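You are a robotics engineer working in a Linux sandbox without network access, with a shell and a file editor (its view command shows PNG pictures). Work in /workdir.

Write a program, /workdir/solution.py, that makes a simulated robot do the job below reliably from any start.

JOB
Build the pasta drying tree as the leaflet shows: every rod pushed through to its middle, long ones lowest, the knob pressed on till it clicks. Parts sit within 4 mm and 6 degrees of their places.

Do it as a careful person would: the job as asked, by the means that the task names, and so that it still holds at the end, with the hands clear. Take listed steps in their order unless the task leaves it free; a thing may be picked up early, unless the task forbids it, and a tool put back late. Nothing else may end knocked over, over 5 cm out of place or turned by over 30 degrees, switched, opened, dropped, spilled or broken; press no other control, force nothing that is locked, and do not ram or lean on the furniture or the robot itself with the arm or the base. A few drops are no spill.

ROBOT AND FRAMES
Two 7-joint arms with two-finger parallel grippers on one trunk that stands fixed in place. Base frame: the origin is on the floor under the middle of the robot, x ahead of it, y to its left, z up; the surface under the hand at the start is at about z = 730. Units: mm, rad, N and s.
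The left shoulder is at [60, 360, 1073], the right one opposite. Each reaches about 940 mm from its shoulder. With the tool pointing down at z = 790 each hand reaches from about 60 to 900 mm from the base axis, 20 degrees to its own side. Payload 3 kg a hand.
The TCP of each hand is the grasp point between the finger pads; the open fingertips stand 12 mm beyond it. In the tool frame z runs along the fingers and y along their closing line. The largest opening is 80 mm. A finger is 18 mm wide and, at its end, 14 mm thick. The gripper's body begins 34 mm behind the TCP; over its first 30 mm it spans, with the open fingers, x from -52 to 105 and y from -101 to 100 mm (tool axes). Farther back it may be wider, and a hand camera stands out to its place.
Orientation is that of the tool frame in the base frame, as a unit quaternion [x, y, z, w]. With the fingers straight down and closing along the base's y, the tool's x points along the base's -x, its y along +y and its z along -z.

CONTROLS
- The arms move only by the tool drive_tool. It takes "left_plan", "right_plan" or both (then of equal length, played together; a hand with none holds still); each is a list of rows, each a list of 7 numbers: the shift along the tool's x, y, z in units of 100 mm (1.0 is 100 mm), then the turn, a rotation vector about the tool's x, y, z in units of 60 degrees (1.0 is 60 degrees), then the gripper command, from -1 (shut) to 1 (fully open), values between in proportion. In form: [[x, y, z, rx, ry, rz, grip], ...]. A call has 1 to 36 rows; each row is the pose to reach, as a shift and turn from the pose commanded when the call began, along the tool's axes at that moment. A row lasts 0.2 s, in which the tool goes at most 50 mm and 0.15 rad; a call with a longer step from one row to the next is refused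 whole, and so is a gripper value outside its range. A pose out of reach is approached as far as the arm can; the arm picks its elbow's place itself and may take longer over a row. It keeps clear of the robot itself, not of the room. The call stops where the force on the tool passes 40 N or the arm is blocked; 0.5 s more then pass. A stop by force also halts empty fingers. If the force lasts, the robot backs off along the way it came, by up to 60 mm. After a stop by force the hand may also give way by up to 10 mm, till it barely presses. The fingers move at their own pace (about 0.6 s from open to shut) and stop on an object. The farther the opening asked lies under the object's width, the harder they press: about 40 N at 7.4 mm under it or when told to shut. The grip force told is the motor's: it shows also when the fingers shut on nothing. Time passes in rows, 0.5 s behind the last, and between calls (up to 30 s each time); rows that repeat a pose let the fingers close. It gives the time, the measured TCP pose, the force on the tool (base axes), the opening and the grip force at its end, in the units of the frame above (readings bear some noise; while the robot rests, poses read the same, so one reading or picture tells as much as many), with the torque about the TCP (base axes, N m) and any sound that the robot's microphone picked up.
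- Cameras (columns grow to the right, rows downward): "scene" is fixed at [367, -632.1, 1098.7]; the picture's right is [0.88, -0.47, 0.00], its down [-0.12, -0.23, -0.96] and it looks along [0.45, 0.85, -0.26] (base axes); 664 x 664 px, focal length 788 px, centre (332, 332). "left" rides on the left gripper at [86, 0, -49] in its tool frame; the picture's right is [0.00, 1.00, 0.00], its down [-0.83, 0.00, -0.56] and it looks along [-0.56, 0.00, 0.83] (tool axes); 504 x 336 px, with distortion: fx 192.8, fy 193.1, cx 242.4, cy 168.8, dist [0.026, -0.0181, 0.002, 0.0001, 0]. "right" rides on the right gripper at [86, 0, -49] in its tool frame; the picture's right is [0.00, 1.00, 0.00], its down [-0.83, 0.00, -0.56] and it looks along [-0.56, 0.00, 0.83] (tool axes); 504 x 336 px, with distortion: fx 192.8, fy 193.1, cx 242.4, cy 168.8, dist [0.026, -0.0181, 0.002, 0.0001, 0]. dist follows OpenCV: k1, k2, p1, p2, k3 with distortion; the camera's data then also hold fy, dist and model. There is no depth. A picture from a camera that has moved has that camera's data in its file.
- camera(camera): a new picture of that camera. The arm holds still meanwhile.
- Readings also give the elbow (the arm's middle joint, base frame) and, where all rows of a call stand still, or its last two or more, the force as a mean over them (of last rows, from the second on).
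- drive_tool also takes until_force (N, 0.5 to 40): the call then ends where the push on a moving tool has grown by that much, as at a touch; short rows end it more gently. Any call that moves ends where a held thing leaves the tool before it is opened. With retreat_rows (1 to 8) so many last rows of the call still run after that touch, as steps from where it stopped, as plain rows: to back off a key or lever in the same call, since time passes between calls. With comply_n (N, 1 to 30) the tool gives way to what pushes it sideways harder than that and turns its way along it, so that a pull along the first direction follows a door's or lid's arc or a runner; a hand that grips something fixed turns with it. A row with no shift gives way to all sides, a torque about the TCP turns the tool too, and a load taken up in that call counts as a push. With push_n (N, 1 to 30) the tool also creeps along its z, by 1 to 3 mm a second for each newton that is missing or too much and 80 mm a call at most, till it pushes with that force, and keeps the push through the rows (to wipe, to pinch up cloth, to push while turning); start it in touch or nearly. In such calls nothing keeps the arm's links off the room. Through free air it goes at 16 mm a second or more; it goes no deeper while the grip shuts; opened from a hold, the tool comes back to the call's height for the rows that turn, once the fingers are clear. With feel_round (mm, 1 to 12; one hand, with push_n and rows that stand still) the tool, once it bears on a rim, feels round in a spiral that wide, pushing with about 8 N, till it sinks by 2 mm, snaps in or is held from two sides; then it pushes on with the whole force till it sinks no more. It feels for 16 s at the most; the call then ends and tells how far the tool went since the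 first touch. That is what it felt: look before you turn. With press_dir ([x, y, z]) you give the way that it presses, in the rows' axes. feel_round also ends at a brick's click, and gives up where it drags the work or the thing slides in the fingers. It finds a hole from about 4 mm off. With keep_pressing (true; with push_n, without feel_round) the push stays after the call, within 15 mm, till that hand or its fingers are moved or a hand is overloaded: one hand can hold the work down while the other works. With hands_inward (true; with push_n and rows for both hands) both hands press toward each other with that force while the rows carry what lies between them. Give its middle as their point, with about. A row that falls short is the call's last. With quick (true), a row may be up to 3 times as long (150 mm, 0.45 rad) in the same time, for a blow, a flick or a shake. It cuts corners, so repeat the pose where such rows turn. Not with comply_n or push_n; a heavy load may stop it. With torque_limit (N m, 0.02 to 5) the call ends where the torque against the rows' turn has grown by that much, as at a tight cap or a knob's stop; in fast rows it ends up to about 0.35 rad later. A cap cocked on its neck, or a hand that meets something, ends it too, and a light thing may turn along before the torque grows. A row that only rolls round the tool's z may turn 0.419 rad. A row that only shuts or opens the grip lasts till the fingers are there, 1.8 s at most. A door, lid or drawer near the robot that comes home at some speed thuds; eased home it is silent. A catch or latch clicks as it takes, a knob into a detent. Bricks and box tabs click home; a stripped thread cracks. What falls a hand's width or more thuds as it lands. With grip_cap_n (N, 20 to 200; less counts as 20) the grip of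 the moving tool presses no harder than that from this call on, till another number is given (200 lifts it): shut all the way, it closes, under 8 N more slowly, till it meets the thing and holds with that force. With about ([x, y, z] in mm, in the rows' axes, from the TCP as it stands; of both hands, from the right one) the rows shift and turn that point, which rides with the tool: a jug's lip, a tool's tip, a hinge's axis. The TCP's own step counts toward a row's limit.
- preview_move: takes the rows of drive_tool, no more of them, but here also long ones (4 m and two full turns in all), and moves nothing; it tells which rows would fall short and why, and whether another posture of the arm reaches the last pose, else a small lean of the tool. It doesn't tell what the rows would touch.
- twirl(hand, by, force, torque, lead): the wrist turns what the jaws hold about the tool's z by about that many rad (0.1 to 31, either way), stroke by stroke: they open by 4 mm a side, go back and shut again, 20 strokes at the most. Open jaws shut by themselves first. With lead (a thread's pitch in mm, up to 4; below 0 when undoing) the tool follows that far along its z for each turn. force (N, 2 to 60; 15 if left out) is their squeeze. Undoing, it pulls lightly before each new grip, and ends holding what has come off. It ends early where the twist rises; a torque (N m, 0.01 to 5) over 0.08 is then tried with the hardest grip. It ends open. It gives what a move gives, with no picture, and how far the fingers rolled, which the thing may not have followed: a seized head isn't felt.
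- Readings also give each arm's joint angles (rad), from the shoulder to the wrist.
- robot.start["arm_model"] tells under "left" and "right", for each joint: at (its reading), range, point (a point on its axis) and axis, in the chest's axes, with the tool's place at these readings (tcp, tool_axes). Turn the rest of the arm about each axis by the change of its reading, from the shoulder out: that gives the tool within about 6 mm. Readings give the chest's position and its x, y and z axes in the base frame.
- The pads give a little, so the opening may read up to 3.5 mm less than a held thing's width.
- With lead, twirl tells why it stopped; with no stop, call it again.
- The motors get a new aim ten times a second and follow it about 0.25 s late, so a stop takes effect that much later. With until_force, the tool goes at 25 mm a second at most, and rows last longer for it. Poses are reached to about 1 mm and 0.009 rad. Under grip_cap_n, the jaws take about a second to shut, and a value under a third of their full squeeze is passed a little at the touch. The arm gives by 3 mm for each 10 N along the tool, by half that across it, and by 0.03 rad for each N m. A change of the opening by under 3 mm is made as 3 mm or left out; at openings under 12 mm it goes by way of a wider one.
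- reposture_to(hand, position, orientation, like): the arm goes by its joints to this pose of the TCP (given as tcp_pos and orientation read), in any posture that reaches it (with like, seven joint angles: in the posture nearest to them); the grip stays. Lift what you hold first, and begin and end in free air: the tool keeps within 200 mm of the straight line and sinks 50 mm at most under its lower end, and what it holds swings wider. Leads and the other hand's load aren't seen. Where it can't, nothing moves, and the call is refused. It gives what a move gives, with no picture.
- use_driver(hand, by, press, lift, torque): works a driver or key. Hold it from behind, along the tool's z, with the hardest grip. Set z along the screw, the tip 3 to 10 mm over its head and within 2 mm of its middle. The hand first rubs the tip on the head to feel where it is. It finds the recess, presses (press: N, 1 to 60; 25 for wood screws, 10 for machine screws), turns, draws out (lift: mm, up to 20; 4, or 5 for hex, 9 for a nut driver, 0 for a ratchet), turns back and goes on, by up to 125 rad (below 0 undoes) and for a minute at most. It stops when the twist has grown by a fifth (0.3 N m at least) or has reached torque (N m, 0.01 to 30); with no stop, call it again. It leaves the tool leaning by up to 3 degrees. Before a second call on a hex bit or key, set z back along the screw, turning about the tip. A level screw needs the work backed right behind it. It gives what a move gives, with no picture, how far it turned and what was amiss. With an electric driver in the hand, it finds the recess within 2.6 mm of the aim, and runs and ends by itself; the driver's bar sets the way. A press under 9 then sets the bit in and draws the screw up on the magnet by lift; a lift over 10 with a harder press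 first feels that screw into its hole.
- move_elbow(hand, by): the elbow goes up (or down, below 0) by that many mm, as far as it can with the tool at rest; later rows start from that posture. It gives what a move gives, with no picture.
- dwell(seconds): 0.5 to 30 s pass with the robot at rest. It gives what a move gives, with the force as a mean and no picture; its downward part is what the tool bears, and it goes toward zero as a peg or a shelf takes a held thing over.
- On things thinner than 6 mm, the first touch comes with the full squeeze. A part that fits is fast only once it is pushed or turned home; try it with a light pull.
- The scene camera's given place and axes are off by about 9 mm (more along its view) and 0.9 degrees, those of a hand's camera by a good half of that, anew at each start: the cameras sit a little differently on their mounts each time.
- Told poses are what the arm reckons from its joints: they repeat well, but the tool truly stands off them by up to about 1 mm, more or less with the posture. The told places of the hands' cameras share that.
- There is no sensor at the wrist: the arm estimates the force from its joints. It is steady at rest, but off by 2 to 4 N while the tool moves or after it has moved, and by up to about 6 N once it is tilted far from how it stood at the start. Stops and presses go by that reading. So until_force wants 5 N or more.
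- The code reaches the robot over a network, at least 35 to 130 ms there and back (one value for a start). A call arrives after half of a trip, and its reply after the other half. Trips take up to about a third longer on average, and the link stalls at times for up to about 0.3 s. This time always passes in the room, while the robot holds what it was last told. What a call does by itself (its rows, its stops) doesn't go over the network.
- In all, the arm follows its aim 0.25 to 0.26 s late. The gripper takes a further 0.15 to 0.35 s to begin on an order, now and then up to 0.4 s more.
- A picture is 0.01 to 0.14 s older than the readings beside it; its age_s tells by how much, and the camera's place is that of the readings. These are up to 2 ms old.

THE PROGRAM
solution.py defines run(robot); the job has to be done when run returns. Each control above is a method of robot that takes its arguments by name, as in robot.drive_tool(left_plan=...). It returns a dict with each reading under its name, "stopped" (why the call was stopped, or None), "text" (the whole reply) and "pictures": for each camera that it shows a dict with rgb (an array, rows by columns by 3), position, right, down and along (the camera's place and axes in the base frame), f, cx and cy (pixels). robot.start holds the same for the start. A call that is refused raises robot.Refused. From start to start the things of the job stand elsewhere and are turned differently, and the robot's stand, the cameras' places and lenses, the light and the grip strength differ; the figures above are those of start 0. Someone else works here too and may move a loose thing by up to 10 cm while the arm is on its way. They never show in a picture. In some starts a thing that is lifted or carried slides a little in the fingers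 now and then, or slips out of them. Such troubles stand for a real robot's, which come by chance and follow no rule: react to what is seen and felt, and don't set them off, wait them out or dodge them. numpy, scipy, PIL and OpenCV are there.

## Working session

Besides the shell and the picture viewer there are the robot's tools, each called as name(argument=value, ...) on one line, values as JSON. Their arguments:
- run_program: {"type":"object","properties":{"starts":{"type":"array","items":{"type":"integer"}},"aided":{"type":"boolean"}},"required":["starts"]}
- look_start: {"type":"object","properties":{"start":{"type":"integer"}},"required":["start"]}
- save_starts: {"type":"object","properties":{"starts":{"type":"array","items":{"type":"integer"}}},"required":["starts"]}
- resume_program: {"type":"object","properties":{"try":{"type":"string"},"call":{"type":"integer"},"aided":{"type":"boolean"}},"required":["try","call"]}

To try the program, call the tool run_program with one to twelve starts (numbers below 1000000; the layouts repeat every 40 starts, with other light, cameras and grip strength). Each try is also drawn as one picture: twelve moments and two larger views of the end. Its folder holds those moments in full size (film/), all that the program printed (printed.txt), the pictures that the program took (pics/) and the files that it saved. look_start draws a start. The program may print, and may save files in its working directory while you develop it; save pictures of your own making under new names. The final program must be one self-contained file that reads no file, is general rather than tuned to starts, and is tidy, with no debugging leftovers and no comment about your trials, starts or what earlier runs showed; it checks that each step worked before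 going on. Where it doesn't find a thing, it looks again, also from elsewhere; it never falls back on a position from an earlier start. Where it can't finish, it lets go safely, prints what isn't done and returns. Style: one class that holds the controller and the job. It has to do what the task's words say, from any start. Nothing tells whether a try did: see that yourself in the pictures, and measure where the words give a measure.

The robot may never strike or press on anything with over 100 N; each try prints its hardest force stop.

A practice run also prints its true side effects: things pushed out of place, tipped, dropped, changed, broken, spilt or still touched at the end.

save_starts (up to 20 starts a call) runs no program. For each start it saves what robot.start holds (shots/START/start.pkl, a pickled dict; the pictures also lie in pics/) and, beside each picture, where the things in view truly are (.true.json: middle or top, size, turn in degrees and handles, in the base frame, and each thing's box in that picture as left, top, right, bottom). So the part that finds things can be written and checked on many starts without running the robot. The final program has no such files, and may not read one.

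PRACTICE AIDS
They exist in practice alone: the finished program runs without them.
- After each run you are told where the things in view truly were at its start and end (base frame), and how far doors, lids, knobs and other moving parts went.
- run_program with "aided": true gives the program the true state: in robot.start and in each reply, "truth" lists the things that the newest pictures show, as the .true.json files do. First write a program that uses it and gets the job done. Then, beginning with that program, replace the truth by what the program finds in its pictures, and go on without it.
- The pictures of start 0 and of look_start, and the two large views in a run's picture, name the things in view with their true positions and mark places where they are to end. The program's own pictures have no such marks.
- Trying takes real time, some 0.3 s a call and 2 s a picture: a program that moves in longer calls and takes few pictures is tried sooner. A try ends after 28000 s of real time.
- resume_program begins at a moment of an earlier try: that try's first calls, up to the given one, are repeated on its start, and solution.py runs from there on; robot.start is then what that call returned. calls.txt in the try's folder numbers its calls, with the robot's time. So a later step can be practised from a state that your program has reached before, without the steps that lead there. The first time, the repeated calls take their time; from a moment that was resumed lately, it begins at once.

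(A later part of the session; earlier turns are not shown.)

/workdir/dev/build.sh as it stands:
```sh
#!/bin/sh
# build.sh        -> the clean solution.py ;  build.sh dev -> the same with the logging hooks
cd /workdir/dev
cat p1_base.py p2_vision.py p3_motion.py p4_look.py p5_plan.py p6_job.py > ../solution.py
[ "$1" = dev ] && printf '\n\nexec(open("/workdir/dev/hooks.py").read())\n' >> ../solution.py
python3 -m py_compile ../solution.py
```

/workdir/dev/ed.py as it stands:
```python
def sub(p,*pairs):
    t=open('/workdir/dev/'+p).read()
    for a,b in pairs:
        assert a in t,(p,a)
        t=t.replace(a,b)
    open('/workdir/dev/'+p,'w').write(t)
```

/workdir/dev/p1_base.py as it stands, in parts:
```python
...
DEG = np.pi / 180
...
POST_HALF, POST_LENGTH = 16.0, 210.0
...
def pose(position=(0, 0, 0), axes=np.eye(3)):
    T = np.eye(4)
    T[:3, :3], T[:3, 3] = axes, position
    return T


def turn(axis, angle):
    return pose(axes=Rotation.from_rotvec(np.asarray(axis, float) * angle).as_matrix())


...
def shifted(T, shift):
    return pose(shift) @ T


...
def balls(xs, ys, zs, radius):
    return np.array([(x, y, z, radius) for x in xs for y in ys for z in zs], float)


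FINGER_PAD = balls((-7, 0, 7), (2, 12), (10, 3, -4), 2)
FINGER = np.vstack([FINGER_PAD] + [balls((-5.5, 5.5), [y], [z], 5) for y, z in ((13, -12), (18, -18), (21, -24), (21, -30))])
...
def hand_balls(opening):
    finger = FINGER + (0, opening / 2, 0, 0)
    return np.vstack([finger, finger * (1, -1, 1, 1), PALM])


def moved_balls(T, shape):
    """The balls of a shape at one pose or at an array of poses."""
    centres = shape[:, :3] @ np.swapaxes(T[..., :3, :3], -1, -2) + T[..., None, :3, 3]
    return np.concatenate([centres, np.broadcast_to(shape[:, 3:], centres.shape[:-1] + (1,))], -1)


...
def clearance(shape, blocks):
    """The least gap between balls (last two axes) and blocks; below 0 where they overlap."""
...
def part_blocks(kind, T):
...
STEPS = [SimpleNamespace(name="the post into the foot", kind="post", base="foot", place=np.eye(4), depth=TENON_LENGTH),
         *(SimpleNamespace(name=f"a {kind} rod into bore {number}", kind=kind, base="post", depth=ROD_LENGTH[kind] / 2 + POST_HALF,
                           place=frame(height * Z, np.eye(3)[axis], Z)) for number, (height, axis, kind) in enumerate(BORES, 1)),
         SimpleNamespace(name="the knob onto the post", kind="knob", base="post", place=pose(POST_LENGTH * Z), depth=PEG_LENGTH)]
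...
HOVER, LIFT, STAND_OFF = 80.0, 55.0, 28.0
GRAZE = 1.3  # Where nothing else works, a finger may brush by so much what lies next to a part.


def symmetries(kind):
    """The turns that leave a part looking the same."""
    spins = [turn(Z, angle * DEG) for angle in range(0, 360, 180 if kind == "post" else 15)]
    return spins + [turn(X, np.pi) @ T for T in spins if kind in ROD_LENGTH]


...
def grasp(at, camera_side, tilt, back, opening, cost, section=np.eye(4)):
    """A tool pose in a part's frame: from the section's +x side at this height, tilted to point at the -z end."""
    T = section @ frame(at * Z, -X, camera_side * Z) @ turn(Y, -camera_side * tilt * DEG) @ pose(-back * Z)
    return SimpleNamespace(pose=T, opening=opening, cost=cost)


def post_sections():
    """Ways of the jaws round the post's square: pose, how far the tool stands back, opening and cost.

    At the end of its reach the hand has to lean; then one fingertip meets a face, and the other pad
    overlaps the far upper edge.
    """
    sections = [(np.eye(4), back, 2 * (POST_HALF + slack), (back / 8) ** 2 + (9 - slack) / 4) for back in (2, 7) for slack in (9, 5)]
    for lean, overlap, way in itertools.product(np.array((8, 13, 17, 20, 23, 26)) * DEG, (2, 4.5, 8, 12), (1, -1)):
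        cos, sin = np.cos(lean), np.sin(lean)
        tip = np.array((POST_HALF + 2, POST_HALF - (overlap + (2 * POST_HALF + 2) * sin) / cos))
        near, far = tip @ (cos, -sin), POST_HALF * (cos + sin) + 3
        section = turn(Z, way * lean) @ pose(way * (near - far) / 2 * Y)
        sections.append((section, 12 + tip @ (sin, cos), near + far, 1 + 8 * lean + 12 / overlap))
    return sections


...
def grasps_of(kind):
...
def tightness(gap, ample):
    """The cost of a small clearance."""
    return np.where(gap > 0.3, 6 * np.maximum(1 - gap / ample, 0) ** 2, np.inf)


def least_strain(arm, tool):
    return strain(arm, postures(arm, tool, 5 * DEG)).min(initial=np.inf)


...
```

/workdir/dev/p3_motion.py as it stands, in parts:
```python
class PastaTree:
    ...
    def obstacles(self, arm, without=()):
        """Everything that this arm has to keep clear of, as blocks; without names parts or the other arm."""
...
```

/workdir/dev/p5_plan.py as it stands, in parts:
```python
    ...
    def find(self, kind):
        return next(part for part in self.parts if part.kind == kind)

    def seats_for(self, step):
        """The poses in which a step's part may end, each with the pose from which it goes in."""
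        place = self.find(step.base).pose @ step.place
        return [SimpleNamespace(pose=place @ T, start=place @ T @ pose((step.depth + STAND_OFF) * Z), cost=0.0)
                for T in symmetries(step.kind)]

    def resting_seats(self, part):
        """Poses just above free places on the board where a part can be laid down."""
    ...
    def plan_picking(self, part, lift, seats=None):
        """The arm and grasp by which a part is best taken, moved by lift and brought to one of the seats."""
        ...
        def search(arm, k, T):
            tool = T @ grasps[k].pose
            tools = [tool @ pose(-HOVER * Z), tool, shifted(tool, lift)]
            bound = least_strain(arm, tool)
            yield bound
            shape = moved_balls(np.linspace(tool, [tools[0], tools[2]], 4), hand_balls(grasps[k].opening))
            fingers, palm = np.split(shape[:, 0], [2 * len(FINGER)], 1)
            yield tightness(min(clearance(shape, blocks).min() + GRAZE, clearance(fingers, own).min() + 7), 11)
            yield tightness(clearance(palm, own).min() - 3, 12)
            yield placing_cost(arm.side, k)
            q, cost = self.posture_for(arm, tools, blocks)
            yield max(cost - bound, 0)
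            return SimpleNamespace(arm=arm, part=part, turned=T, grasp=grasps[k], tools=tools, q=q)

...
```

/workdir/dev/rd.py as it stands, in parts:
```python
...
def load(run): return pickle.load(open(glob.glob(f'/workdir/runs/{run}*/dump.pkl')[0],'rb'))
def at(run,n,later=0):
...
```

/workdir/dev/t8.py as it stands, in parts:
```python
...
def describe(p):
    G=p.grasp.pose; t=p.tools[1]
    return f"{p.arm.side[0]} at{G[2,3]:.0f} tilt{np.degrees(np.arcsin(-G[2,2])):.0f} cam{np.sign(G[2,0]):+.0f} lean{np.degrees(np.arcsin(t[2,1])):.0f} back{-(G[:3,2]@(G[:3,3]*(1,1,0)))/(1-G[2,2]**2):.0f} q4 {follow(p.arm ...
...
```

```bash
cd /workdir/dev && python3 rd.py 025_start40 1 9 && grep -n "" ../runs/025_start40/calls.txt | sed -n 28,50p | cut -c1-250
```

```text
28:28 65.1 s drive_tool
29:29 65.2 s camera
30:30 65.3 s camera
31:31 65.4 s camera
32:32 67.9 s drive_tool
33:33 68.9 s drive_tool
34:34 70.1 s drive_tool
35:35 71.9 s drive_tool
36:36 72.9 s drive_tool
37:37 73.9 s drive_tool
38:38 75.7 s drive_tool
39:39 77.9 s reposture_to
40:40 80.1 s reposture_to
41:41 82.2 s reposture_to
42:42 84.3 s reposture_to
43:43 87.0 s reposture_to
44:44 87.0 s camera
45:45 90.5 s reposture_to
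46:46 93.1 s reposture_to
47:47 93.2 s camera
48:48 96.7 s reposture_to
49:49 99.5 s reposture_to
50:50 99.6 s camera
```

View /workdir/dev/v/m.png

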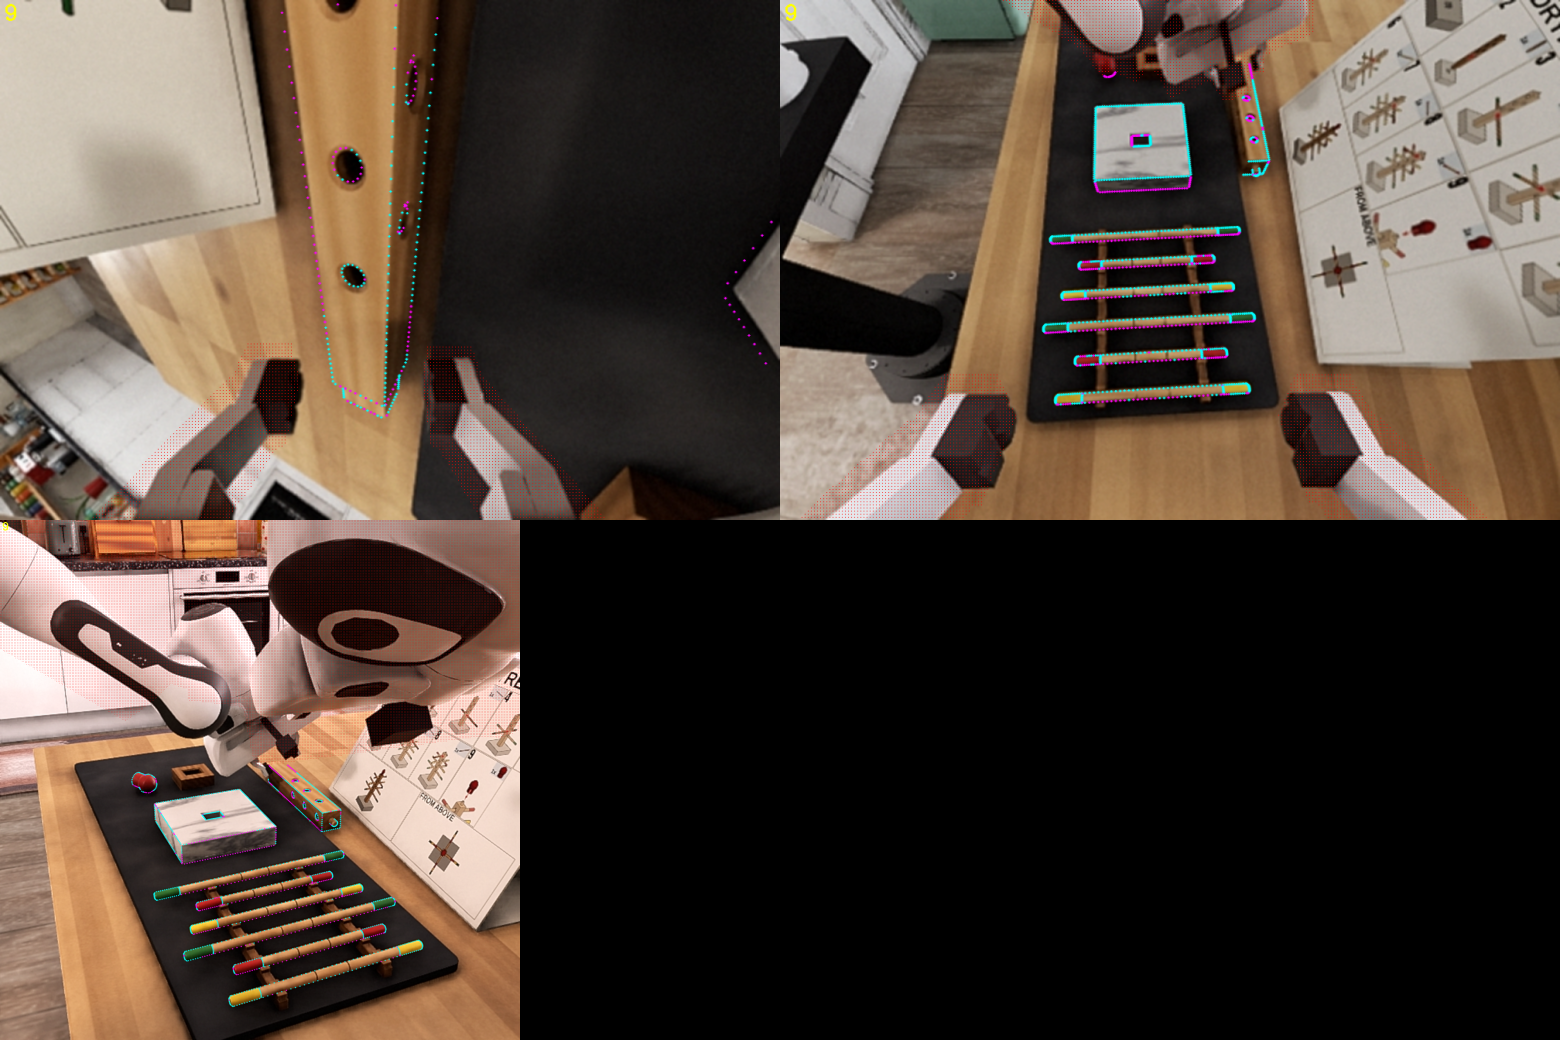

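```bash
cd /workdir/dev && python3 - <<'E'
from ed import sub
sub('p5_plan.py',("yield tightness(min(clearance(shape, blocks).min() + GRAZE, clearance(fingers, own).min() + 7), 11)",
"yield tightness(min(clearance(shape, blocks).min(), clearance(fingers, own).min() + 8), 10)"))
sub('p1_base.py',("\nGRAZE = 1.3  # Where nothing else works, a finger may brush by so much what lies next to a part.",""),
("FINGER_PAD = balls((-7, 0, 7), (2, 12), (10, 3, -4), 2)","FINGER_PAD = np.r_[balls((-7, 0, 7), [2], (10, 3, -4), 2), balls((-7, 0, 7), [12], (10.5, 8, 5, 2, -1, -4), 2)]"),
("""    overlaps the far upper edge.
""","""    overlaps the far upper edge. Where room is short, that fingertip shoves the post aside a little.
"""),
("""    for lean, overlap, way in itertools.product(np.array((8, 13, 17, 20, 23, 26)) * DEG, (2, 4.5, 8, 12), (1, -1)):
        cos, sin = np.cos(lean), np.sin(lean)
        tip = np.array((POST_HALF + 2, POST_HALF - (overlap + (2 * POST_HALF + 2) * sin) / cos))
        near, far = tip @ (cos, -sin), POST_HALF * (cos + sin) + 3
        section = turn(Z, way * lean) @ pose(way * (near - far) / 2 * Y)
        sections.append((section, 12 + tip @ (sin, cos), near + far, 1 + 8 * lean + 12 / overlap))
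""","""    leans = [(lean, 0) for lean in (8, 13, 17, 20, 23, 26)] + list(itertools.product((23, 26, 29), (4, 7)))
    for (lean, shove), overlap, way in itertools.product(leans, (2, 4.5, 8, 12), (1, -1)):
        cos, sin = np.cos(lean * DEG), np.sin(lean * DEG)
        tip = np.array((POST_HALF + 2, POST_HALF - (overlap + (2 * POST_HALF + 2) * sin) / cos))
        near, far = tip @ (cos, -sin), POST_HALF * (cos + sin) + 3
        section = pose(-way * shove * Y) @ turn(Z, way * lean * DEG) @ pose(way * (near - far) / 2 * Y)
        sections.append((section, 12 + tip @ (sin, cos), near + far, 1 + lean / 7 + 12 / overlap + shove / 3))
"""))
E
cat > t20.py <<'E'
from rd import *
from t8 import describe
for n in (8,15,22):
    s,V=at('024_start40',n); k=s.find('post')
    for seats in (s.seats_for(STEPS[0]),s.resting_seats(k)):
        t=time.time(); p,c=s.plan_picking(k,LIFT*Z,seats); print(p and describe(p),p and p.grasp.opening,c,time.time()-t)
blocks=s.obstacles(s.arms['left'],(k,s.arms['right'])); own=part_blocks('post',k.pose); arm=s.arms['left']; rows=[]
for T in k.pose@symmetries('post'):
    for g in grasps_of('post'):
        tool=T@g.pose
        if abs(tool[2,1])<.72 and tool[2,2]<.1 and least_strain(arm,tool)<np.inf:
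            sh=moved_balls(np.linspace(tool,[tool@pose(-HOVER*Z),shifted(tool,LIFT*Z)],4),hand_balls(g.opening)); gs=[clearance(sh,[b]).min() for b in blocks]
            rows.append((min(gs),np.argmin(gs),clearance(sh[:,0],own).min(),g.pose[2,3],np.degrees(np.arcsin(-g.pose[2,2])),g.pose[2,0],np.degrees(np.arcsin(tool[2,1])),g.opening,least_strain(arm,tool),g.cost))
rows=np.array(rows); rows=rows[rows[:,6]>0]; print(len(rows)); print('gap which own at tilt cam lean open strain');print(rows[np.argsort(-rows[:,0])][:20])
E
python3 t20.py
```

```text
l at62 tilt-0 cam+1 lean-30 back14 q4 0.68 42.982656410598416 27.316807860654002 3.707029104232788
l at62 tilt-0 cam+1 lean-30 back14 q4 0.68 42.982656410598416 25.824929541322593 4.125220060348511
l at62 tilt-0 cam+1 lean-30 back14 q4 0.69 42.982656410598416 27.090823108219844 2.910709857940674
l at18 tilt-0 cam+1 lean-27 back13 q4 0.57 43.0232626247028 25.441207416617054 4.266579627990723
l at62 tilt-0 cam+1 lean-30 back14 q4 0.68 42.982656410598416 27.24340064725478 2.9655985832214355
l at18 tilt-0 cam+1 lean-27 back13 q4 0.57 43.0232626247028 25.57598040666086 4.480434894561768
66
gap which own at tilt cam lean open strain
[[  2.92   1.    -4.28  62.    -0.    -1.    30.    42.98   5.13  14.83]
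 [  2.88   1.    -4.28  40.    -0.    -1.    30.    42.98   4.21  16.  ]
 [  2.85   1.    -4.28  18.    -0.    -1.    30.    42.98   3.79  17.65]
 [  2.66   1.    -1.33  18.    -0.    -1.    27.    41.8    4.57  16.23]
 [  2.31   1.    -1.33  40.    -0.    -1.    27.    41.8    5.37  14.57]
 [  1.56   1.    -1.33  18.    -0.    -1.    27.    43.02   5.4   12.89]
 [  1.2    1.    -1.28  18.    -0.    -1.    30.    42.98   2.98  16.65]
 [  0.9    1.    -1.28  40.    -0.    -1.    30.    42.98   3.25  15.  ]
 [  0.64   1.    -1.28  62.    -0.    -1.    30.    42.98   3.77  13.83]
 [  0.4    1.    -4.28  62.    -0.    -1.    30.    44.37   6.61  11.5 ]
 [  0.37   1.    -4.28  40.    -0.    -1.    30.    44.37   4.87  12.67]
 [  0.34   1.    -4.28  18.    -0.    -1.    30.    44.37   4.3   14.32]
 [  0.19   1.     2.62  18.    -0.    -1.    24.    40.79   6.48  14.46]
 [  0.09   1.    -1.28  18.    -0.    -1.    30.    44.37   3.32  13.32]
 [ -0.05   1.    -1.28  40.    -0.    -1.    30.    44.37   3.65  11.67]
 [ -0.46   1.    -1.28  62.    -0.    -1.    30.    44.37   4.29  10.5 ]
 [ -0.69   1.     1.77  13.51 -15.    -0.97  27.    41.8    4.17  15.31]
 [ -0.74   1.     2.67  18.    -0.    -1.    27.    41.8    3.15  14.89]
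 [ -0.87   1.    -5.26  57.8  -15.    -0.97  30.    42.98   5.98  15.25]
 [ -0.89   1.    -2.26  79.8  -15.    -0.97  30.    42.98   4.84  13.56]]
```

```bash
cd /workdir && dev/build.sh dev
```

```text
(no output)
```

run_program(starts=[40], aided=true)

```text
start 40: the program ran to its end; ended at 1147 s after 752 calls; force stops 0; side effects: none; picture: runs/026_start40/film.png
truly, at the start (base frame, mm): marble foot middle [757.0, 196.0, 757.0], turned -87.0 degrees; drying tree post middle [933.0, 276.0, 746.0], turned 157.0 degrees; long drying rod middle [772.0, -78.0, 759.0], turned 3.0 degrees; long drying rod middle [766.0, 42.0, 759.0], turned 3.0 degrees; medium drying rod middle [777.0, -158.0, 759.0], turned 3.0 degrees; medium drying rod middle [770.0, -38.0, 759.0], turned 3.0 degrees; short drying rod middle [768.0, 2.0, 759.0], turned 3.0 degrees; short drying rod middle [775.0, -118.0, 759.0], turned 3.0 degrees; top knob middle [692.0, 377.0, 757.0], turned 6.0 degrees; black work board middle [758.0, 186.0, 746.0], turned -87.0 degrees
truly, at the end (base frame, mm): marble foot middle [757.0, 196.0, 757.0], turned -87.0 degrees; drying tree post middle [757.0, 196.0, 871.0], turned 93.0 degrees; long drying rod middle [757.0, 197.0, 873.0], turned 3.0 degrees; long drying rod middle [757.0, 196.0, 851.0], turned -87.0 degrees; medium drying rod middle [756.0, 197.0, 917.0], turned 3.0 degrees; medium drying rod middle [757.0, 197.0, 895.0], turned -87.0 degrees; short drying rod middle [757.0, 197.0, 939.0], turned -87.0 degrees; short drying rod middle [758.0, 196.0, 961.0], turned -177.0 degrees; top knob middle [757.0, 196.0, 1003.0], turned 132.0 degrees
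Setback: the hand did not get down to the post part; looking again.
Setback: the hand did not get down to the post part; looking again.
Setback: the hand did not get down to the post part; looking again.
Setback: the post part has turned too far in the fingers; looking again.
Setback: the post part can't be put in with this grasp; looking again.
Setback: the right arm stopped on its way: stopped (right hand): the held thing left the tool; the commanded pose is now the measured one; looking again.
Setback: the red part is not to be seen; looking again.
The drying tree is built.
```

```bash
cd /workdir && grep -nE "SETBACK|SURVEY|plan (post|knob)|refit.* post|drive|LAY|took" runs/026_start40/log.txt | cut -c1-230 | head -70
```

```text
1:  31.8 SURVEY 16s [('foot', 758, 197, 772), ('leaflet', 994, 85, 730), ('post', 934, 277, 747), ('green', 767, 42, 759), ('green', 773, -78, 759), ('yellow', 778, -158, 759), ('yellow', 771, -38, 759), ('red', 776, -118, 759), (
2:  31.8 plan knob left at26 tilt-0 cam-1 lean-0 op49 c3.3 1s at [695.5 372.4 761.3]
4:  31.8 plan post left at62 tilt-0 cam+1 lean-30 op43 c27.3 3s at [931.6 313.5 762.5]
5:  60.1  refit#8 post  s=0.39 n=545 moved [-1.3  0.   1.8] [-0.3 -0.2  0.1]
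6:  62.8  refit#9 post  s=0.36 n=524 moved [-0.6 -0.3  0.5] [-0.2  0.2 -0. ]
7:  65.5  drive left False stopped in row 4 (left hand): the force on the tool changed by as much as was asked; the c [] F [ 0.4 -1.2  1.4] left 9.6 w 43.0 []
8:  65.5 SETBACK the hand did not get down to the post part ['do', 'fetch', 'take']
9: 109.0 SURVEY 13s [('foot', 758, 197, 772), ('leaflet', 994, 85, 730), ('post', 934, 276, 747), ('green', 766, 42, 760), ('green', 773, -78, 759), ('yellow', 778, -158, 759), ('yellow', 771, -38, 759), ('red', 775, -118, 759), (
10: 109.0 plan knob left at26 tilt-0 cam-1 lean-0 op49 c3.4 1s at [695.9 372.3 761.5]
12: 109.0 plan post left at62 tilt-0 cam+1 lean-30 op43 c26.9 3s at [931.3 313.1 762.8]
13: 130.4  refit#17 post  s=0.39 n=563 moved [-0.9 -0.1  1.1] [-0.2 -0.3  0.2]
14: 133.2  refit#18 post  s=0.36 n=526 moved [-0.7  0.5  1.4] [-0.2  0.2  0. ]
15: 136.0  drive left False stopped in row 4 (left hand): the force on the tool changed by as much as was asked; the c [] F [ 1.  -0.3 -0.2] left 7.9 w 43.0 []
16: 136.0 SETBACK the hand did not get down to the post part ['do', 'fetch', 'take']
17: 181.7  refit#25 post  s=0.44 n=1083 moved [ 1.7 -0.6 -2.5] [ 0.4  0.  -0.1]
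18: 181.7 SURVEY 14s [('foot', 758, 197, 772), ('leaflet', 994, 85, 730), ('post', 934, 276, 747), ('green', 766, 42, 760), ('green', 773, -78, 759), ('yellow', 778, -157, 758), ('yellow', 771, -37, 760), ('red', 776, -117, 759), 
19: 181.7 plan knob left at26 tilt-0 cam-1 lean-0 op49 c3.2 1s at [695.9 371.9 761.6]
21: 181.7 plan post left at62 tilt-0 cam+1 lean-30 op43 c27.0 4s at [931.4 313.1 762.7]
22: 202.9  refit#26 post  s=0.39 n=571 moved [-1.2  0.2  1.5] [-0.2 -0.1  0.2]
23: 205.7  refit#27 post  s=0.36 n=529 moved [-0.7  0.2  1.1] [-0.2  0.1 -0. ]
24: 208.4  drive left False stopped in row 4 (left hand): the force on the tool changed by as much as was asked; the c [] F [ 1.5 -0.1  0.3] left 8.3 w 42.8 []
25: 208.4 SETBACK the hand did not get down to the post part ['do', 'fetch', 'take']
26: 257.4  refit#34 post  s=0.43 n=819 moved [ 1.4 -0.1 -2.8] [0.2 0.1 0.4]
27: 257.4 SURVEY 14s [('foot', 758, 198, 772), ('leaflet', 994, 85, 730), ('post', 934, 276, 748), ('green', 767, 42, 759), ('green', 773, -78, 759), ('yellow', 778, -158, 759), ('yellow', 771, -37, 759), ('red', 776, -118, 759), 
28: 257.4 plan knob left at26 tilt-0 cam-1 lean-0 op49 c3.2 1s at [696.  371.8 761.7]
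30: 257.4 plan post left at62 tilt-0 cam+1 lean-31 op43 c26.5 4s at [930.9 313.3 763.2]
31: 279.1  refit#35 post  s=0.40 n=386 moved [-0.3 -0.9  0.9] [ 0.1 -0.4 -0.3]
32: 282.0  refit#36 post  s=0.38 n=360 moved [-0.1 -0.3  0. ] [-0.   0.2 -0.3]
33: 286.6  took w 34.5 err [ 0.5 -0.6  3.5]
34: 288.2  refit#37 post held s=0.31 n=191 moved [ 8.1 -0.3 -2.7] [ 3.   0.7 29. ]
36: 298.5  refit#38 post held s=0.40 n=491 moved [5.9 1.5 0.2] [ 4.4  0.8 29. ]
38: 298.5 SETBACK the post part has turned too far in the fingers ['do', 'enter', 'align']
39: 349.0 SURVEY 14s [('foot', 758, 198, 772), ('leaflet', 994, 86, 730), ('post', 37, 1, 24), ('green', 766, 42, 759), ('green', 773, -78, 759), ('yellow', 778, -158, 759), ('yellow', 771, -38, 759), ('red', 776, -118, 759), ('re
41: 349.0 LAY DOWN
42: 365.9  drive left False stopped in row 7 (left hand): the force on the tool changed by as much as was asked; the c [] F [ 1.3 -1.1 -1.1] left 7.3 w 32.3 []
43: 369.1 SETBACK the post part can't be put in with this grasp ['do', 'enter']
44: 413.4  refit#52 post  s=0.49 n=1045 moved [-2.2 -3.5 -0.6] [-0.  -0.2  0.1]
46: 413.4 SURVEY 13s [('foot', 758, 197, 772), ('leaflet', 994, 85, 730), ('post', 743, 515, 759), ('green', 766, 42, 760), ('green', 773, -78, 759), ('yellow', 778, -158, 759), ('yellow', 771, -38, 759), ('red', 775, -118, 759), 
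47: 413.4 plan knob left at26 tilt-0 cam-1 lean-0 op49 c4.9 2s at [696.2 371.6 758.7]
49: 413.4 plan post left at106 tilt-0 cam+1 lean-0 op50 c1.2 0s at [749.9 515.2 765.7]
50: 428.6  refit#53 post  s=0.49 n=510 moved [-0.8  0.1 -0. ] [-0.1 -0.1  0. ]
51: 431.3  refit#54 post  s=0.50 n=489 moved [ 0.2 -0.   0.1] [ 0. -0. -0.]
52: 435.6  took w 32.0 err [ 0.6 -0.7 -0. ]
53: 437.2  refit#55 post held s=0.57 n=359 moved [-0.4  1.2 -0.1] [ 0.4 -0.2 -0. ]
55: 453.1  refit#56 post held s=0.52 n=480 moved [-0.2 -0.4  0.4] [0.1 0.1 0. ]
67: 490.2  took w 9.2 err [-0.2 -0.  -0.3]
82: 554.2  took w 9.0 err [0.5 1.  0.1]
98: 614.2  took w 9.0 err [-0.1  0.   0.1]
114: 673.0  took w 9.0 err [1.5 0.5 0. ]
133: 733.8  took w 9.2 err [ 0.6  0.2 -0.1]
147: 784.5  took w 9.0 err [0.1 0.9 0.9]
149: 794.2 SETBACK the right arm stopped on its way: stopped (right hand): the held thing left the tool; the commanded pose is now the measured one ['do', 'enter', 'approach', 'travel']
153: 925.0 SURVEY 62s [('foot', 758, 197, 772), ('leaflet', 995, 86, 730), ('post', 757, 196, 873), ('green', 758, 196, 853), ('green', 757, 197, 875), ('yellow', 758, 197, 919), ('yellow', 758, 197, 897), ('red', 757, 196, 941), 
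155: 925.0 SETBACK the red part is not to be seen ['do', 'fetch']
157: 989.1 SURVEY 15s [('foot', 758, 197, 772), ('leaflet', 995, 85, 730), ('post', 757, 197, 873), ('green', 758, 197, 852), ('green', 757, 197, 875), ('yellow', 757, 197, 919), ('yellow', 758, 197, 896), ('red', 757, 196, 942), 
162:1016.8  took w 8.7 err [-0.3  0.5 -0.1]
173:1048.9 plan knob left at26 tilt-0 cam-1 lean-0 op49 c3.2 1s at [698.8 368.6 761.8]
176:1062.8  took w 29.4 err [ 0.5 -1.2  0.1]
183:1088.1  drive left True None ['heard: snap'] F [ 2.3 -0.8 14.6] left 7.6 w 29.4 []
185:1130.9 SURVEY 14s [('foot', 758, 197, 772), ('leaflet', 995, 85, 730), ('post', 757, 195, 872), ('green', 758, 196, 852), ('green', 757, 197, 874), ('yellow', 756, 197, 918), ('yellow', 758, 197, 896), ('red', 758, 197, 941), 
```

View /workdir/runs/026_start40/film.png

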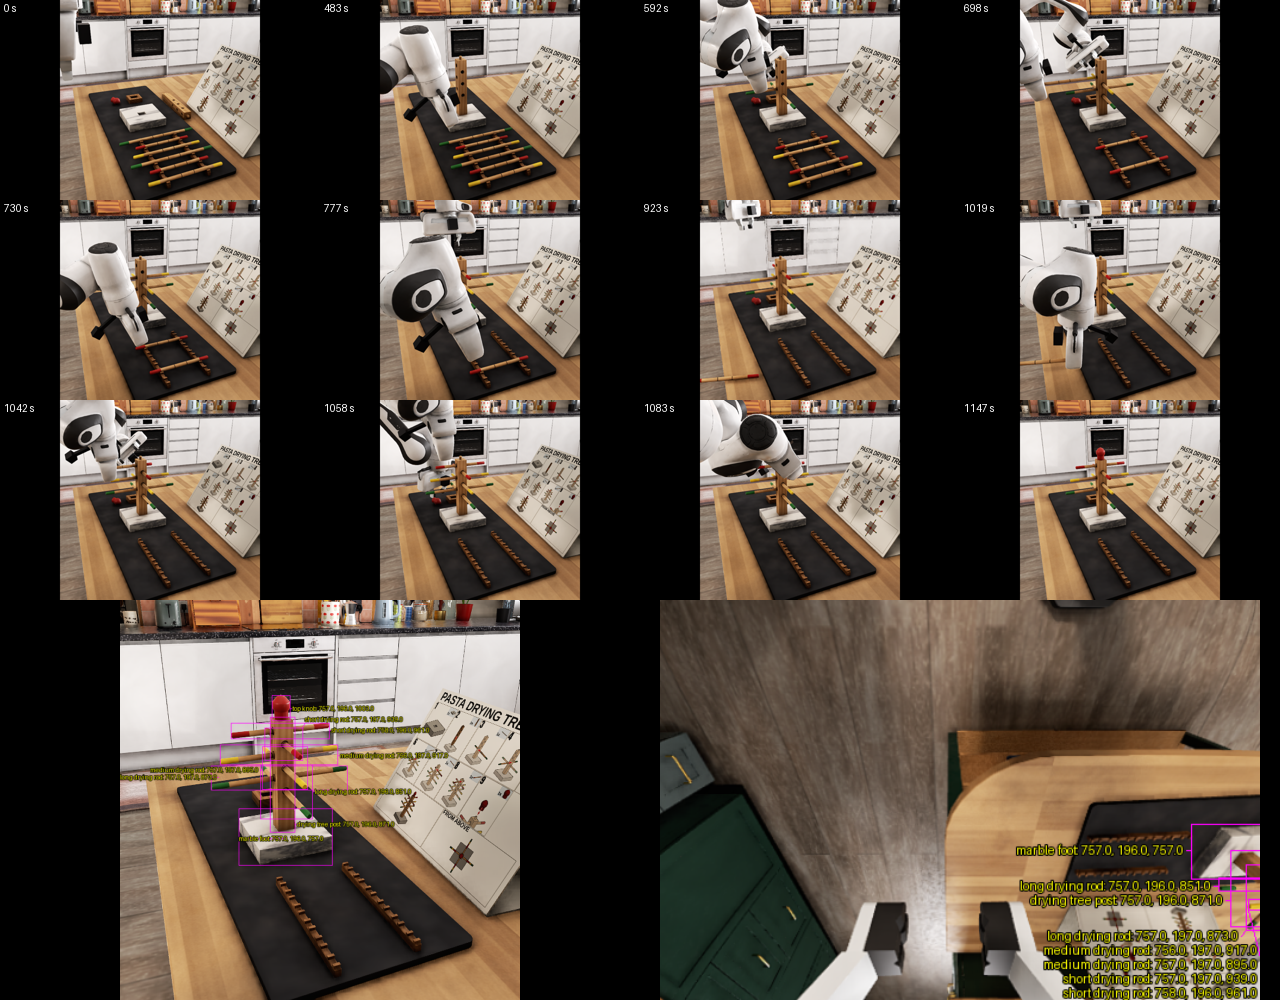

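```bash
cd /workdir && sed -n 24,33p runs/026_start40/calls.txt; cat > solution.py <<'E'
import numpy as np
def run(robot):
    g=43/40-1
    for d in (20,5,3,2,2,2,2,2):
        r=robot.drive_tool(left_plan=[[0,0,d/100,0,0,0,g]]*3)
        print(d,r['left_tcp_pos'],r['left_wrist_force'],r['left_wrist_torque'],r['left_joint angles'][3],r['stopped'])
        robot.camera(camera='left')
E
python3 - <<'E'
import json
for t in json.load(open('/workdir/shots/0/pics/000_scene.true.json')) if 0 else []: pass
import glob
f=glob.glob('/workdir/shots/0/**/*scene*.true.json',recursive=True)[0]
d=json.load(open(f)); 
for t in (d if isinstance(d,list) else d.get('things',d)): 
    if 'board' in str(t): print(t)
E
```

```text
24 60.1 s reposture_to
25 60.2 s camera
26 60.3 s camera
27 60.4 s camera
28 62.8 s drive_tool
29 62.9 s camera
30 62.9 s camera
31 63.0 s camera
32 65.5 s drive_tool
33 66.5 s drive_tool
{'name': 'black work board', 'centre': [758.0, 186.0, 746.0], 'size': [740.0, 300.0, 32.0], 'yaw': -87.0, 'tilt': 0, 'foot_top_z': [730.0, 762.0], 'box': [97, 329, 627, 611]}
```

resume_program(try="026_start40", call=28, aided=true)

```text
start 40: the program ran to its end; ended at 73 s after 16 calls; force stops 0; side effects: pt board is still touched; pt post is still touched; picture: runs/027_start40/film.png
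truly, at the start (base frame, mm): marble foot middle [757.0, 196.0, 757.0], turned -87.0 degrees; drying tree post middle [933.0, 276.0, 746.0], turned 157.0 degrees; long drying rod middle [772.0, -78.0, 759.0], turned 3.0 degrees; long drying rod middle [766.0, 42.0, 759.0], turned 3.0 degrees; medium drying rod middle [777.0, -158.0, 759.0], turned 3.0 degrees; medium drying rod middle [770.0, -38.0, 759.0], turned 3.0 degrees; short drying rod middle [768.0, 2.0, 759.0], turned 3.0 degrees; short drying rod middle [775.0, -118.0, 759.0], turned 3.0 degrees; top knob middle [692.0, 377.0, 757.0], turned 6.0 degrees; black work board middle [758.0, 186.0, 746.0], turned -87.0 degrees
truly, at the end (base frame, mm): marble foot middle [757.0, 196.0, 757.0], turned -87.0 degrees; drying tree post middle [934.0, 276.0, 746.0], turned 81.0 degrees; long drying rod middle [772.0, -78.0, 759.0], turned 3.0 degrees; long drying rod middle [766.0, 42.0, 759.0], turned 3.0 degrees; medium drying rod middle [777.0, -158.0, 759.0], turned 3.0 degrees; medium drying rod middle [770.0, -38.0, 759.0], turned 3.0 degrees; short drying rod middle [768.0, 2.0, 759.0], turned 3.0 degrees; short drying rod middle [775.0, -118.0, 759.0], turned 3.0 degrees; top knob middle [692.0, 377.0, 757.0], turned 6.0 degrees; black work board middle [758.0, 186.0, 746.0], turned -87.0 degrees; drying tree leaflet middle [1086.0, 82.0, 863.0], turned -92.0 degrees
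20 [919.7, 311.8, 779.8] [1.2, -1.0, -1.2] [-0.09, -0.01, 0.0] 0.934 None
5 [922.5, 311.4, 776.0] [1.2, -0.7, 0.8] [-0.04, 0.1, -0.05] 0.887 None
3 [924.0, 311.7, 773.6] [0.6, 0.4, -0.4] [-0.21, 0.06, -0.07] 0.86 None
2 [925.0, 311.6, 771.6] [0.6, 0.5, -0.1] [-0.24, -0.08, -0.14] 0.841 None
2 [926.3, 311.7, 770.6] [-0.4, -0.8, 2.0] [-0.19, -0.09, -0.06] 0.819 None
2 [926.5, 311.7, 770.4] [-3.8, -0.1, 4.8] [-0.2, 0.07, -0.08] 0.805 None
2 [926.8, 311.7, 770.4] [-7.1, -1.0, 8.0] [-0.26, 0.26, -0.09] 0.792 None
2 [929.0, 312.2, 765.6] [1.1, -1.0, 3.9] [-0.24, -0.07, 0.02] 0.749 None
```

```bash
cd /workdir && ls runs/027_start40/pics | head -20; python3 - <<'E'
import cv2,glob,numpy as np
f=sorted(glob.glob('/workdir/runs/027_start40/pics/*left.png'))
print(f)
ims=[cv2.resize(cv2.imread(x)[200:320,170:350],None,fx=4,fy=4,interpolation=cv2.INTER_CUBIC) for x in (f[-5],f[-3],f[-2],f[-1])]
ims=[np.uint8(255*(i/255.)**0.55) for i in ims]
cv2.imwrite('/workdir/dev/v/m.png',np.vstack([np.hstack(ims[:2]),np.hstack(ims[2:])]))
E
```

```text
039_left.json
039_left.png
041_left.json
041_left.png
043_left.json
043_left.png
046_left.json
046_left.png
048_left.json
048_left.png
050_left.json
050_left.png
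052_left.json
052_left.png
055_left.json
055_left.png
['/workdir/runs/027_start40/pics/039_left.png', '/workdir/runs/027_start40/pics/041_left.png', '/workdir/runs/027_start40/pics/043_left.png', '/workdir/runs/027_start40/pics/046_left.png', '/workdir/runs/027_start40/pics/048_left.png', '/workdir/runs/027_start40/pics/050_left.png', '/workdir/runs/027_start40/pics/052_left.png', '/workdir/runs/027_start40/pics/055_left.png']
```

View /workdir/dev/v/m.png

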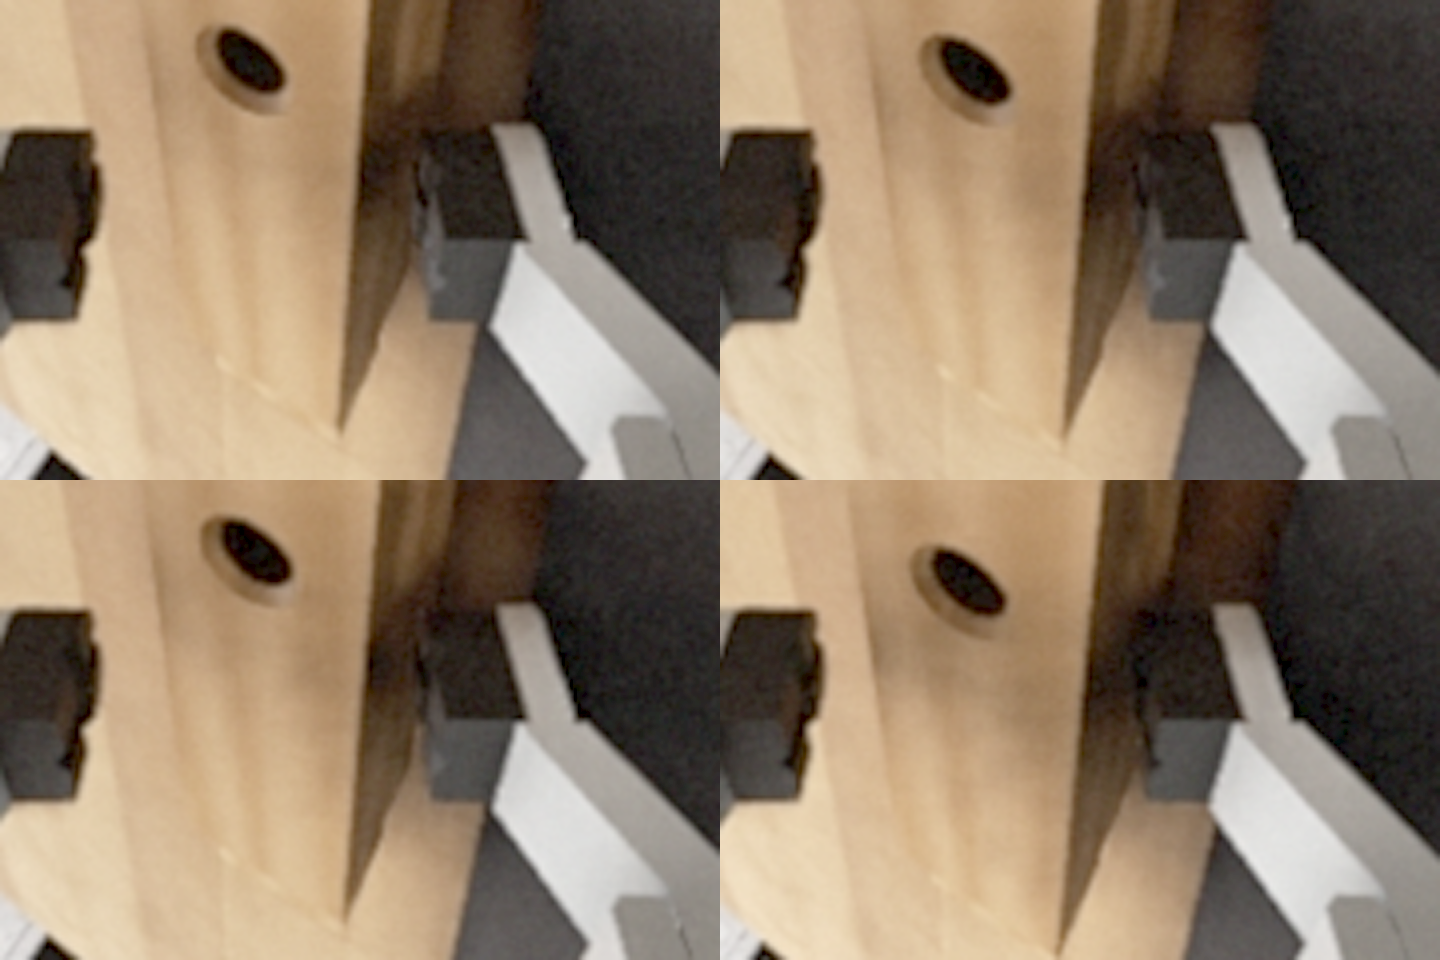

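```bash
cd /workdir/dev && cat > t21.py <<'E'
from rd import *
s,V=at('026_start40',8); B=s.parts[0].pose; print(B, np.degrees(np.arctan2(B[1,0],B[0,0])))
k=s.find('post'); p,c=s.plan_picking(k,LIFT*Z,s.seats_for(STEPS[0])); T=p.tools[1]; print(T,p.grasp.opening)
sh=moved_balls(T,hand_balls(p.grasp.opening)); b=part_blocks('board',B)[:1]
g=np.array([clearance(x[None],b) for x in sh]); o=np.argsort(g)[:8]; print(np.c_[g[o],sh[o],hand_balls(p.grasp.opening)[o]])
E
python3 t21.py
```

```text
[[  1.    -0.06   0.   758.67]
 [  0.06   1.     0.   186.63]
 [ -0.    -0.     1.   741.88]
 [  0.     0.     0.     1.  ]] 3.199404365827204
[[  0.03  -0.87   0.5  931.59]
 [ -1.    -0.03   0.02 313.52]
 [  0.    -0.5   -0.87 762.54]
 [  0.     0.     0.     1.  ]] 42.982656410598416
[[  0.71 903.85 305.54 744.06   2.     7.    33.49   2.     2.  ]
 [  0.79 903.61 312.53 744.06   2.     0.    33.49   2.     2.  ]
 [  0.88 903.36 319.53 744.05   2.    -7.    33.49   2.     2.  ]
 [  1.09 905.35 305.59 741.47   2.     7.    33.49   5.     2.  ]
 [  1.24 905.11 312.58 741.46   2.     0.    33.49   5.     2.  ]
 [  1.39 904.86 319.58 741.45   2.    -7.    33.49   5.     2.  ]
 [  2.59 906.85 305.64 738.87   2.     7.    33.49   8.     2.  ]
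 [  2.74 906.6  312.63 738.86   2.     0.    33.49   8.     2.  ]]
```

```bash
cd /workdir && sed -n 144,166p runs/026_start40/log.txt | cut -c1-420; cd dev; cat > t21.py <<'E'
from rd import *
start,dump=load('026_start40')
for n,(p,st) in enumerate(dump):
    if 100<n<150: print(n,list(p),[ (k,a[0][:3,3].round()) for k,a in st['arms'].items()])
E
python3 t21.py | cut -c1-200 | sed -n 8,50p
```

```text
 771.4 plan red right at82 tilt15 cam+1 lean0 op28 c1.1 0s at [ 694.  -122.4  764.4]
 776.6  refit#115 red  s=0.40 n=241 moved [-0.6  0.7 -0.4] [-0.1 -0.1  0. ]
 780.1  refit#116 red  s=0.43 n=173 moved [ 0.8 -0.2 -0.2] [0.1 0.7 0. ]
 784.5  took w 9.0 err [0.1 0.9 0.9]
 786.1  refit#117 red held s=0.41 n=120 moved [-1.   0.1  0.1] [-0.1  0.9 -0. ]
 794.2 SETBACK the right arm stopped on its way: stopped (right hand): the held thing left the tool; the commanded pose is now the measured one ['do', 'enter', 'approach', 'travel']
 837.3  refit#124 red  s=0.05 n=384 moved [0.3 2.  0.2] [-1.7  1.6 -0. ]
 837.3  refit#124 knob  s=0.38 n=202 moved [0.7 0.1 4.7] [-0.1 -0.6  0. ]
 925.0  refit#138 knob  s=0.34 n=324 moved [-0.1  0.1  0.1] [0.5 0.8 0. ]
 925.0 SURVEY 62s [('foot', 758, 197, 772), ('leaflet', 995, 86, 730), ('post', 757, 196, 873), ('green', 758, 196, 853), ('green', 757, 197, 875), ('yellow', 758, 197, 919), ('yellow', 758, 197, 897), ('red', 757, 196, 941), ('knob', 695, 373, 758)] [1.6, -0.6, 0.1, 0.3, 0.3, -0.4, inf, inf]
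 925.0 DO a red rod into bore 6
 925.0 SETBACK the red part is not to be seen ['do', 'fetch']
 989.1  refit#145 knob  s=0.33 n=207 moved [-0.6 -0.8 -0.5] [-0.6  0.6 -0. ]
 989.1 SURVEY 15s [('foot', 758, 197, 772), ('leaflet', 995, 85, 730), ('post', 757, 197, 873), ('green', 758, 197, 852), ('green', 757, 197, 875), ('yellow', 757, 197, 919), ('yellow', 758, 197, 896), ('red', 757, 196, 942), ('red', 522, -58, 734), ('knob', 696, 373, 758)] [1.9, -0.2, -0.3, 0.5, -0.0, -0.8, inf, inf]
 989.1 DO a red rod into bore 6
 989.1 plan red right at81 tilt6 cam+1 lean0 op28 c8.7 3s at [601.5 -75.4 744.3]
1010.0  refit#146 red  s=0.38 n=223 moved [-0.7 -1.  -0.3] [-0.  0. -0.]
1012.7  refit#147 red  s=0.34 n=179 moved [ 0.   0.  -0.2] [-0.   0.2 -0. ]
1016.8  took w 8.7 err [-0.3  0.5 -0.1]
1018.4  refit#148 red held s=0.41 n=133 moved [ 0.2  0.3 -3.7] [0.1 0.3 0. ]
1031.9  watch 0s cam [ 689.9  367.9 1038.4] holder z [ 0.1  0.5 -0.9]
1031.9  refit#149 red held s=0.54 n=234 moved [0.7 0.1 3.9] [ 0.1 -0.6 -0. ]
1031.9  meas#149 out=-136.2 tip [3.4 0.5] ang=0.56 s 0.58/98 0.31/73 0.66/61 0.44/121 0.19/4 0.54/183 base [757.1 196.7 963. ] F [ 0.9 -0.1  1.1]
108 ['left', 'right', 'scene'] [('left', array([688.,  -2., 817.])), ('right', array([ 431., -499., 1110.]))]
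109 ['left', 'right', 'scene'] [('left', array([745., 411., 942.])), ('right', array([706., 152., 996.]))]
110 ['left', 'right', 'scene'] [('left', array([746., 387., 942.])), ('right', array([706., 152., 996.]))]
111 ['left', 'right', 'scene'] [('left', array([747., 374., 942.])), ('right', array([707., 152., 996.]))]
112 ['left', 'right', 'scene'] [('left', array([750., 324., 942.])), ('right', array([706., 152., 996.]))]
113 ['left', 'right', 'scene'] [('left', array([753., 276., 942.])), ('right', array([706., 152., 996.]))]
114 ['left', 'right', 'scene'] [('left', array([ 752.,  298., 1019.])), ('right', array([707., 152., 996.]))]
115 ['right', 'left', 'scene'] [('left', array([ 752.,  297., 1020.])), ('right', array([ 674., -123.,  842.]))]
116 ['right', 'left', 'scene'] [('left', array([ 752.,  297., 1019.])), ('right', array([ 684., -122.,  802.]))]
117 ['left', 'right', 'scene'] [('left', array([ 752.,  297., 1019.])), ('right', array([ 695., -122.,  820.]))]
118 ['left'] [('left', array([ 668.,  170., 1065.])), ('right', array([ 430., -501., 1110.]))]
119 ['left'] [('left', array([ 775.,  366., 1089.])), ('right', array([ 430., -500., 1110.]))]
120 ['left'] [('left', array([ 708.,  490., 1060.])), ('right', array([ 430., -500., 1110.]))]
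121 ['right'] [('left', array([ 708.,  491., 1060.])), ('right', array([ 637.,  141., 1073.]))]
122 ['right'] [('left', array([ 708.,  490., 1060.])), ('right', array([ 747.,   14., 1097.]))]
123 ['right'] [('left', array([ 708.,  490., 1060.])), ('right', array([ 709., -168., 1058.]))]
124 ['scene'] [('left', array([ 708.,  490., 1060.])), ('right', array([ 709., -168., 1058.]))]
125 ['left'] [('left', array([ 749.,  184., 1061.])), ('right', array([ 709., -168., 1058.]))]
126 ['left'] [('left', array([ 765.,  362., 1083.])), ('right', array([ 709., -167., 1058.]))]
127 ['left'] [('left', array([ 734.,  529., 1061.])), ('right', array([ 709., -167., 1058.]))]
128 ['right'] [('left', array([ 734.,  529., 1061.])), ('right', array([ 725.,   85., 1086.]))]
129 ['right'] [('left', array([ 733.,  528., 1061.])), ('right', array([ 706.,   24., 1107.]))]
130 ['right'] [('left', array([ 734.,  528., 1061.])), ('right', array([ 744.,  -62., 1076.]))]
131 ['scene'] [('left', array([ 734.,  528., 1061.])), ('right', array([ 744.,  -62., 1076.]))]
132 ['left'] [('left', array([ 806.,  304., 1068.])), ('right', array([ 744.,  -62., 1076.]))]
133 ['left'] [('left', array([ 599.,  485., 1089.])), ('right', array([ 744.,  -62., 1076.]))]
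134 ['left'] [('left', array([ 692.,  498., 1060.])), ('right', array([ 744.,  -62., 1076.]))]
135 ['right'] [('left', array([ 692.,  498., 1060.])), ('right', array([ 530.,  223., 1013.]))]
136 ['right'] [('left', array([ 692.,  498., 1060.])), ('right', array([ 770.,   50., 1076.]))]
137 ['right'] [('left', array([ 692.,  498., 1060.])), ('right', array([ 776., -383.,  977.]))]
138 ['scene'] [('left', array([ 692.,  498., 1060.])), ('right', array([ 776., -383.,  977.]))]
139 ['left'] [('left', array([ 703.,  139., 1065.])), ('right', array([ 430., -500., 1110.]))]
140 ['left'] [('left', array([ 766.,  414., 1089.])), ('right', array([ 430., -500., 1110.]))]
141 ['left'] [('left', array([ 771.,  540., 1060.])), ('right', array([ 430., -500., 1110.]))]
142 ['right'] [('left', array([ 771.,  541., 1060.])), ('right', array([ 633.,  143., 1074.]))]
143 ['right'] [('left', array([ 771.,  541., 1060.])), ('right', array([ 724.,   68., 1096.]))]
144 ['right'] [('left', array([ 771.,  540., 1060.])), ('right', array([ 753., -116., 1058.]))]
145 ['scene'] [('left', array([ 771.,  540., 1060.])), ('right', array([ 753., -116., 1058.]))]
146 ['right', 'left', 'scene'] [('left', array([ 771.,  541., 1060.])), ('right', array([610., -78., 824.]))]
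147 ['right', 'left', 'scene'] [('left', array([ 771.,  540., 1060.])), ('right', array([606., -75., 783.]))]
148 ['left', 'right', 'scene'] [('left', array([ 771.,  540., 1060.])), ('right', array([602., -74., 799.]))]
149 ['left', 'right', 'scene'] [('left', array([742., 314., 973.])), ('right', array([540., 179., 972.]))]
```

```bash
cd /workdir/dev && python3 rd.py 026_start40 30 121 122 123 124 129 130
```

```text
(no output)
```

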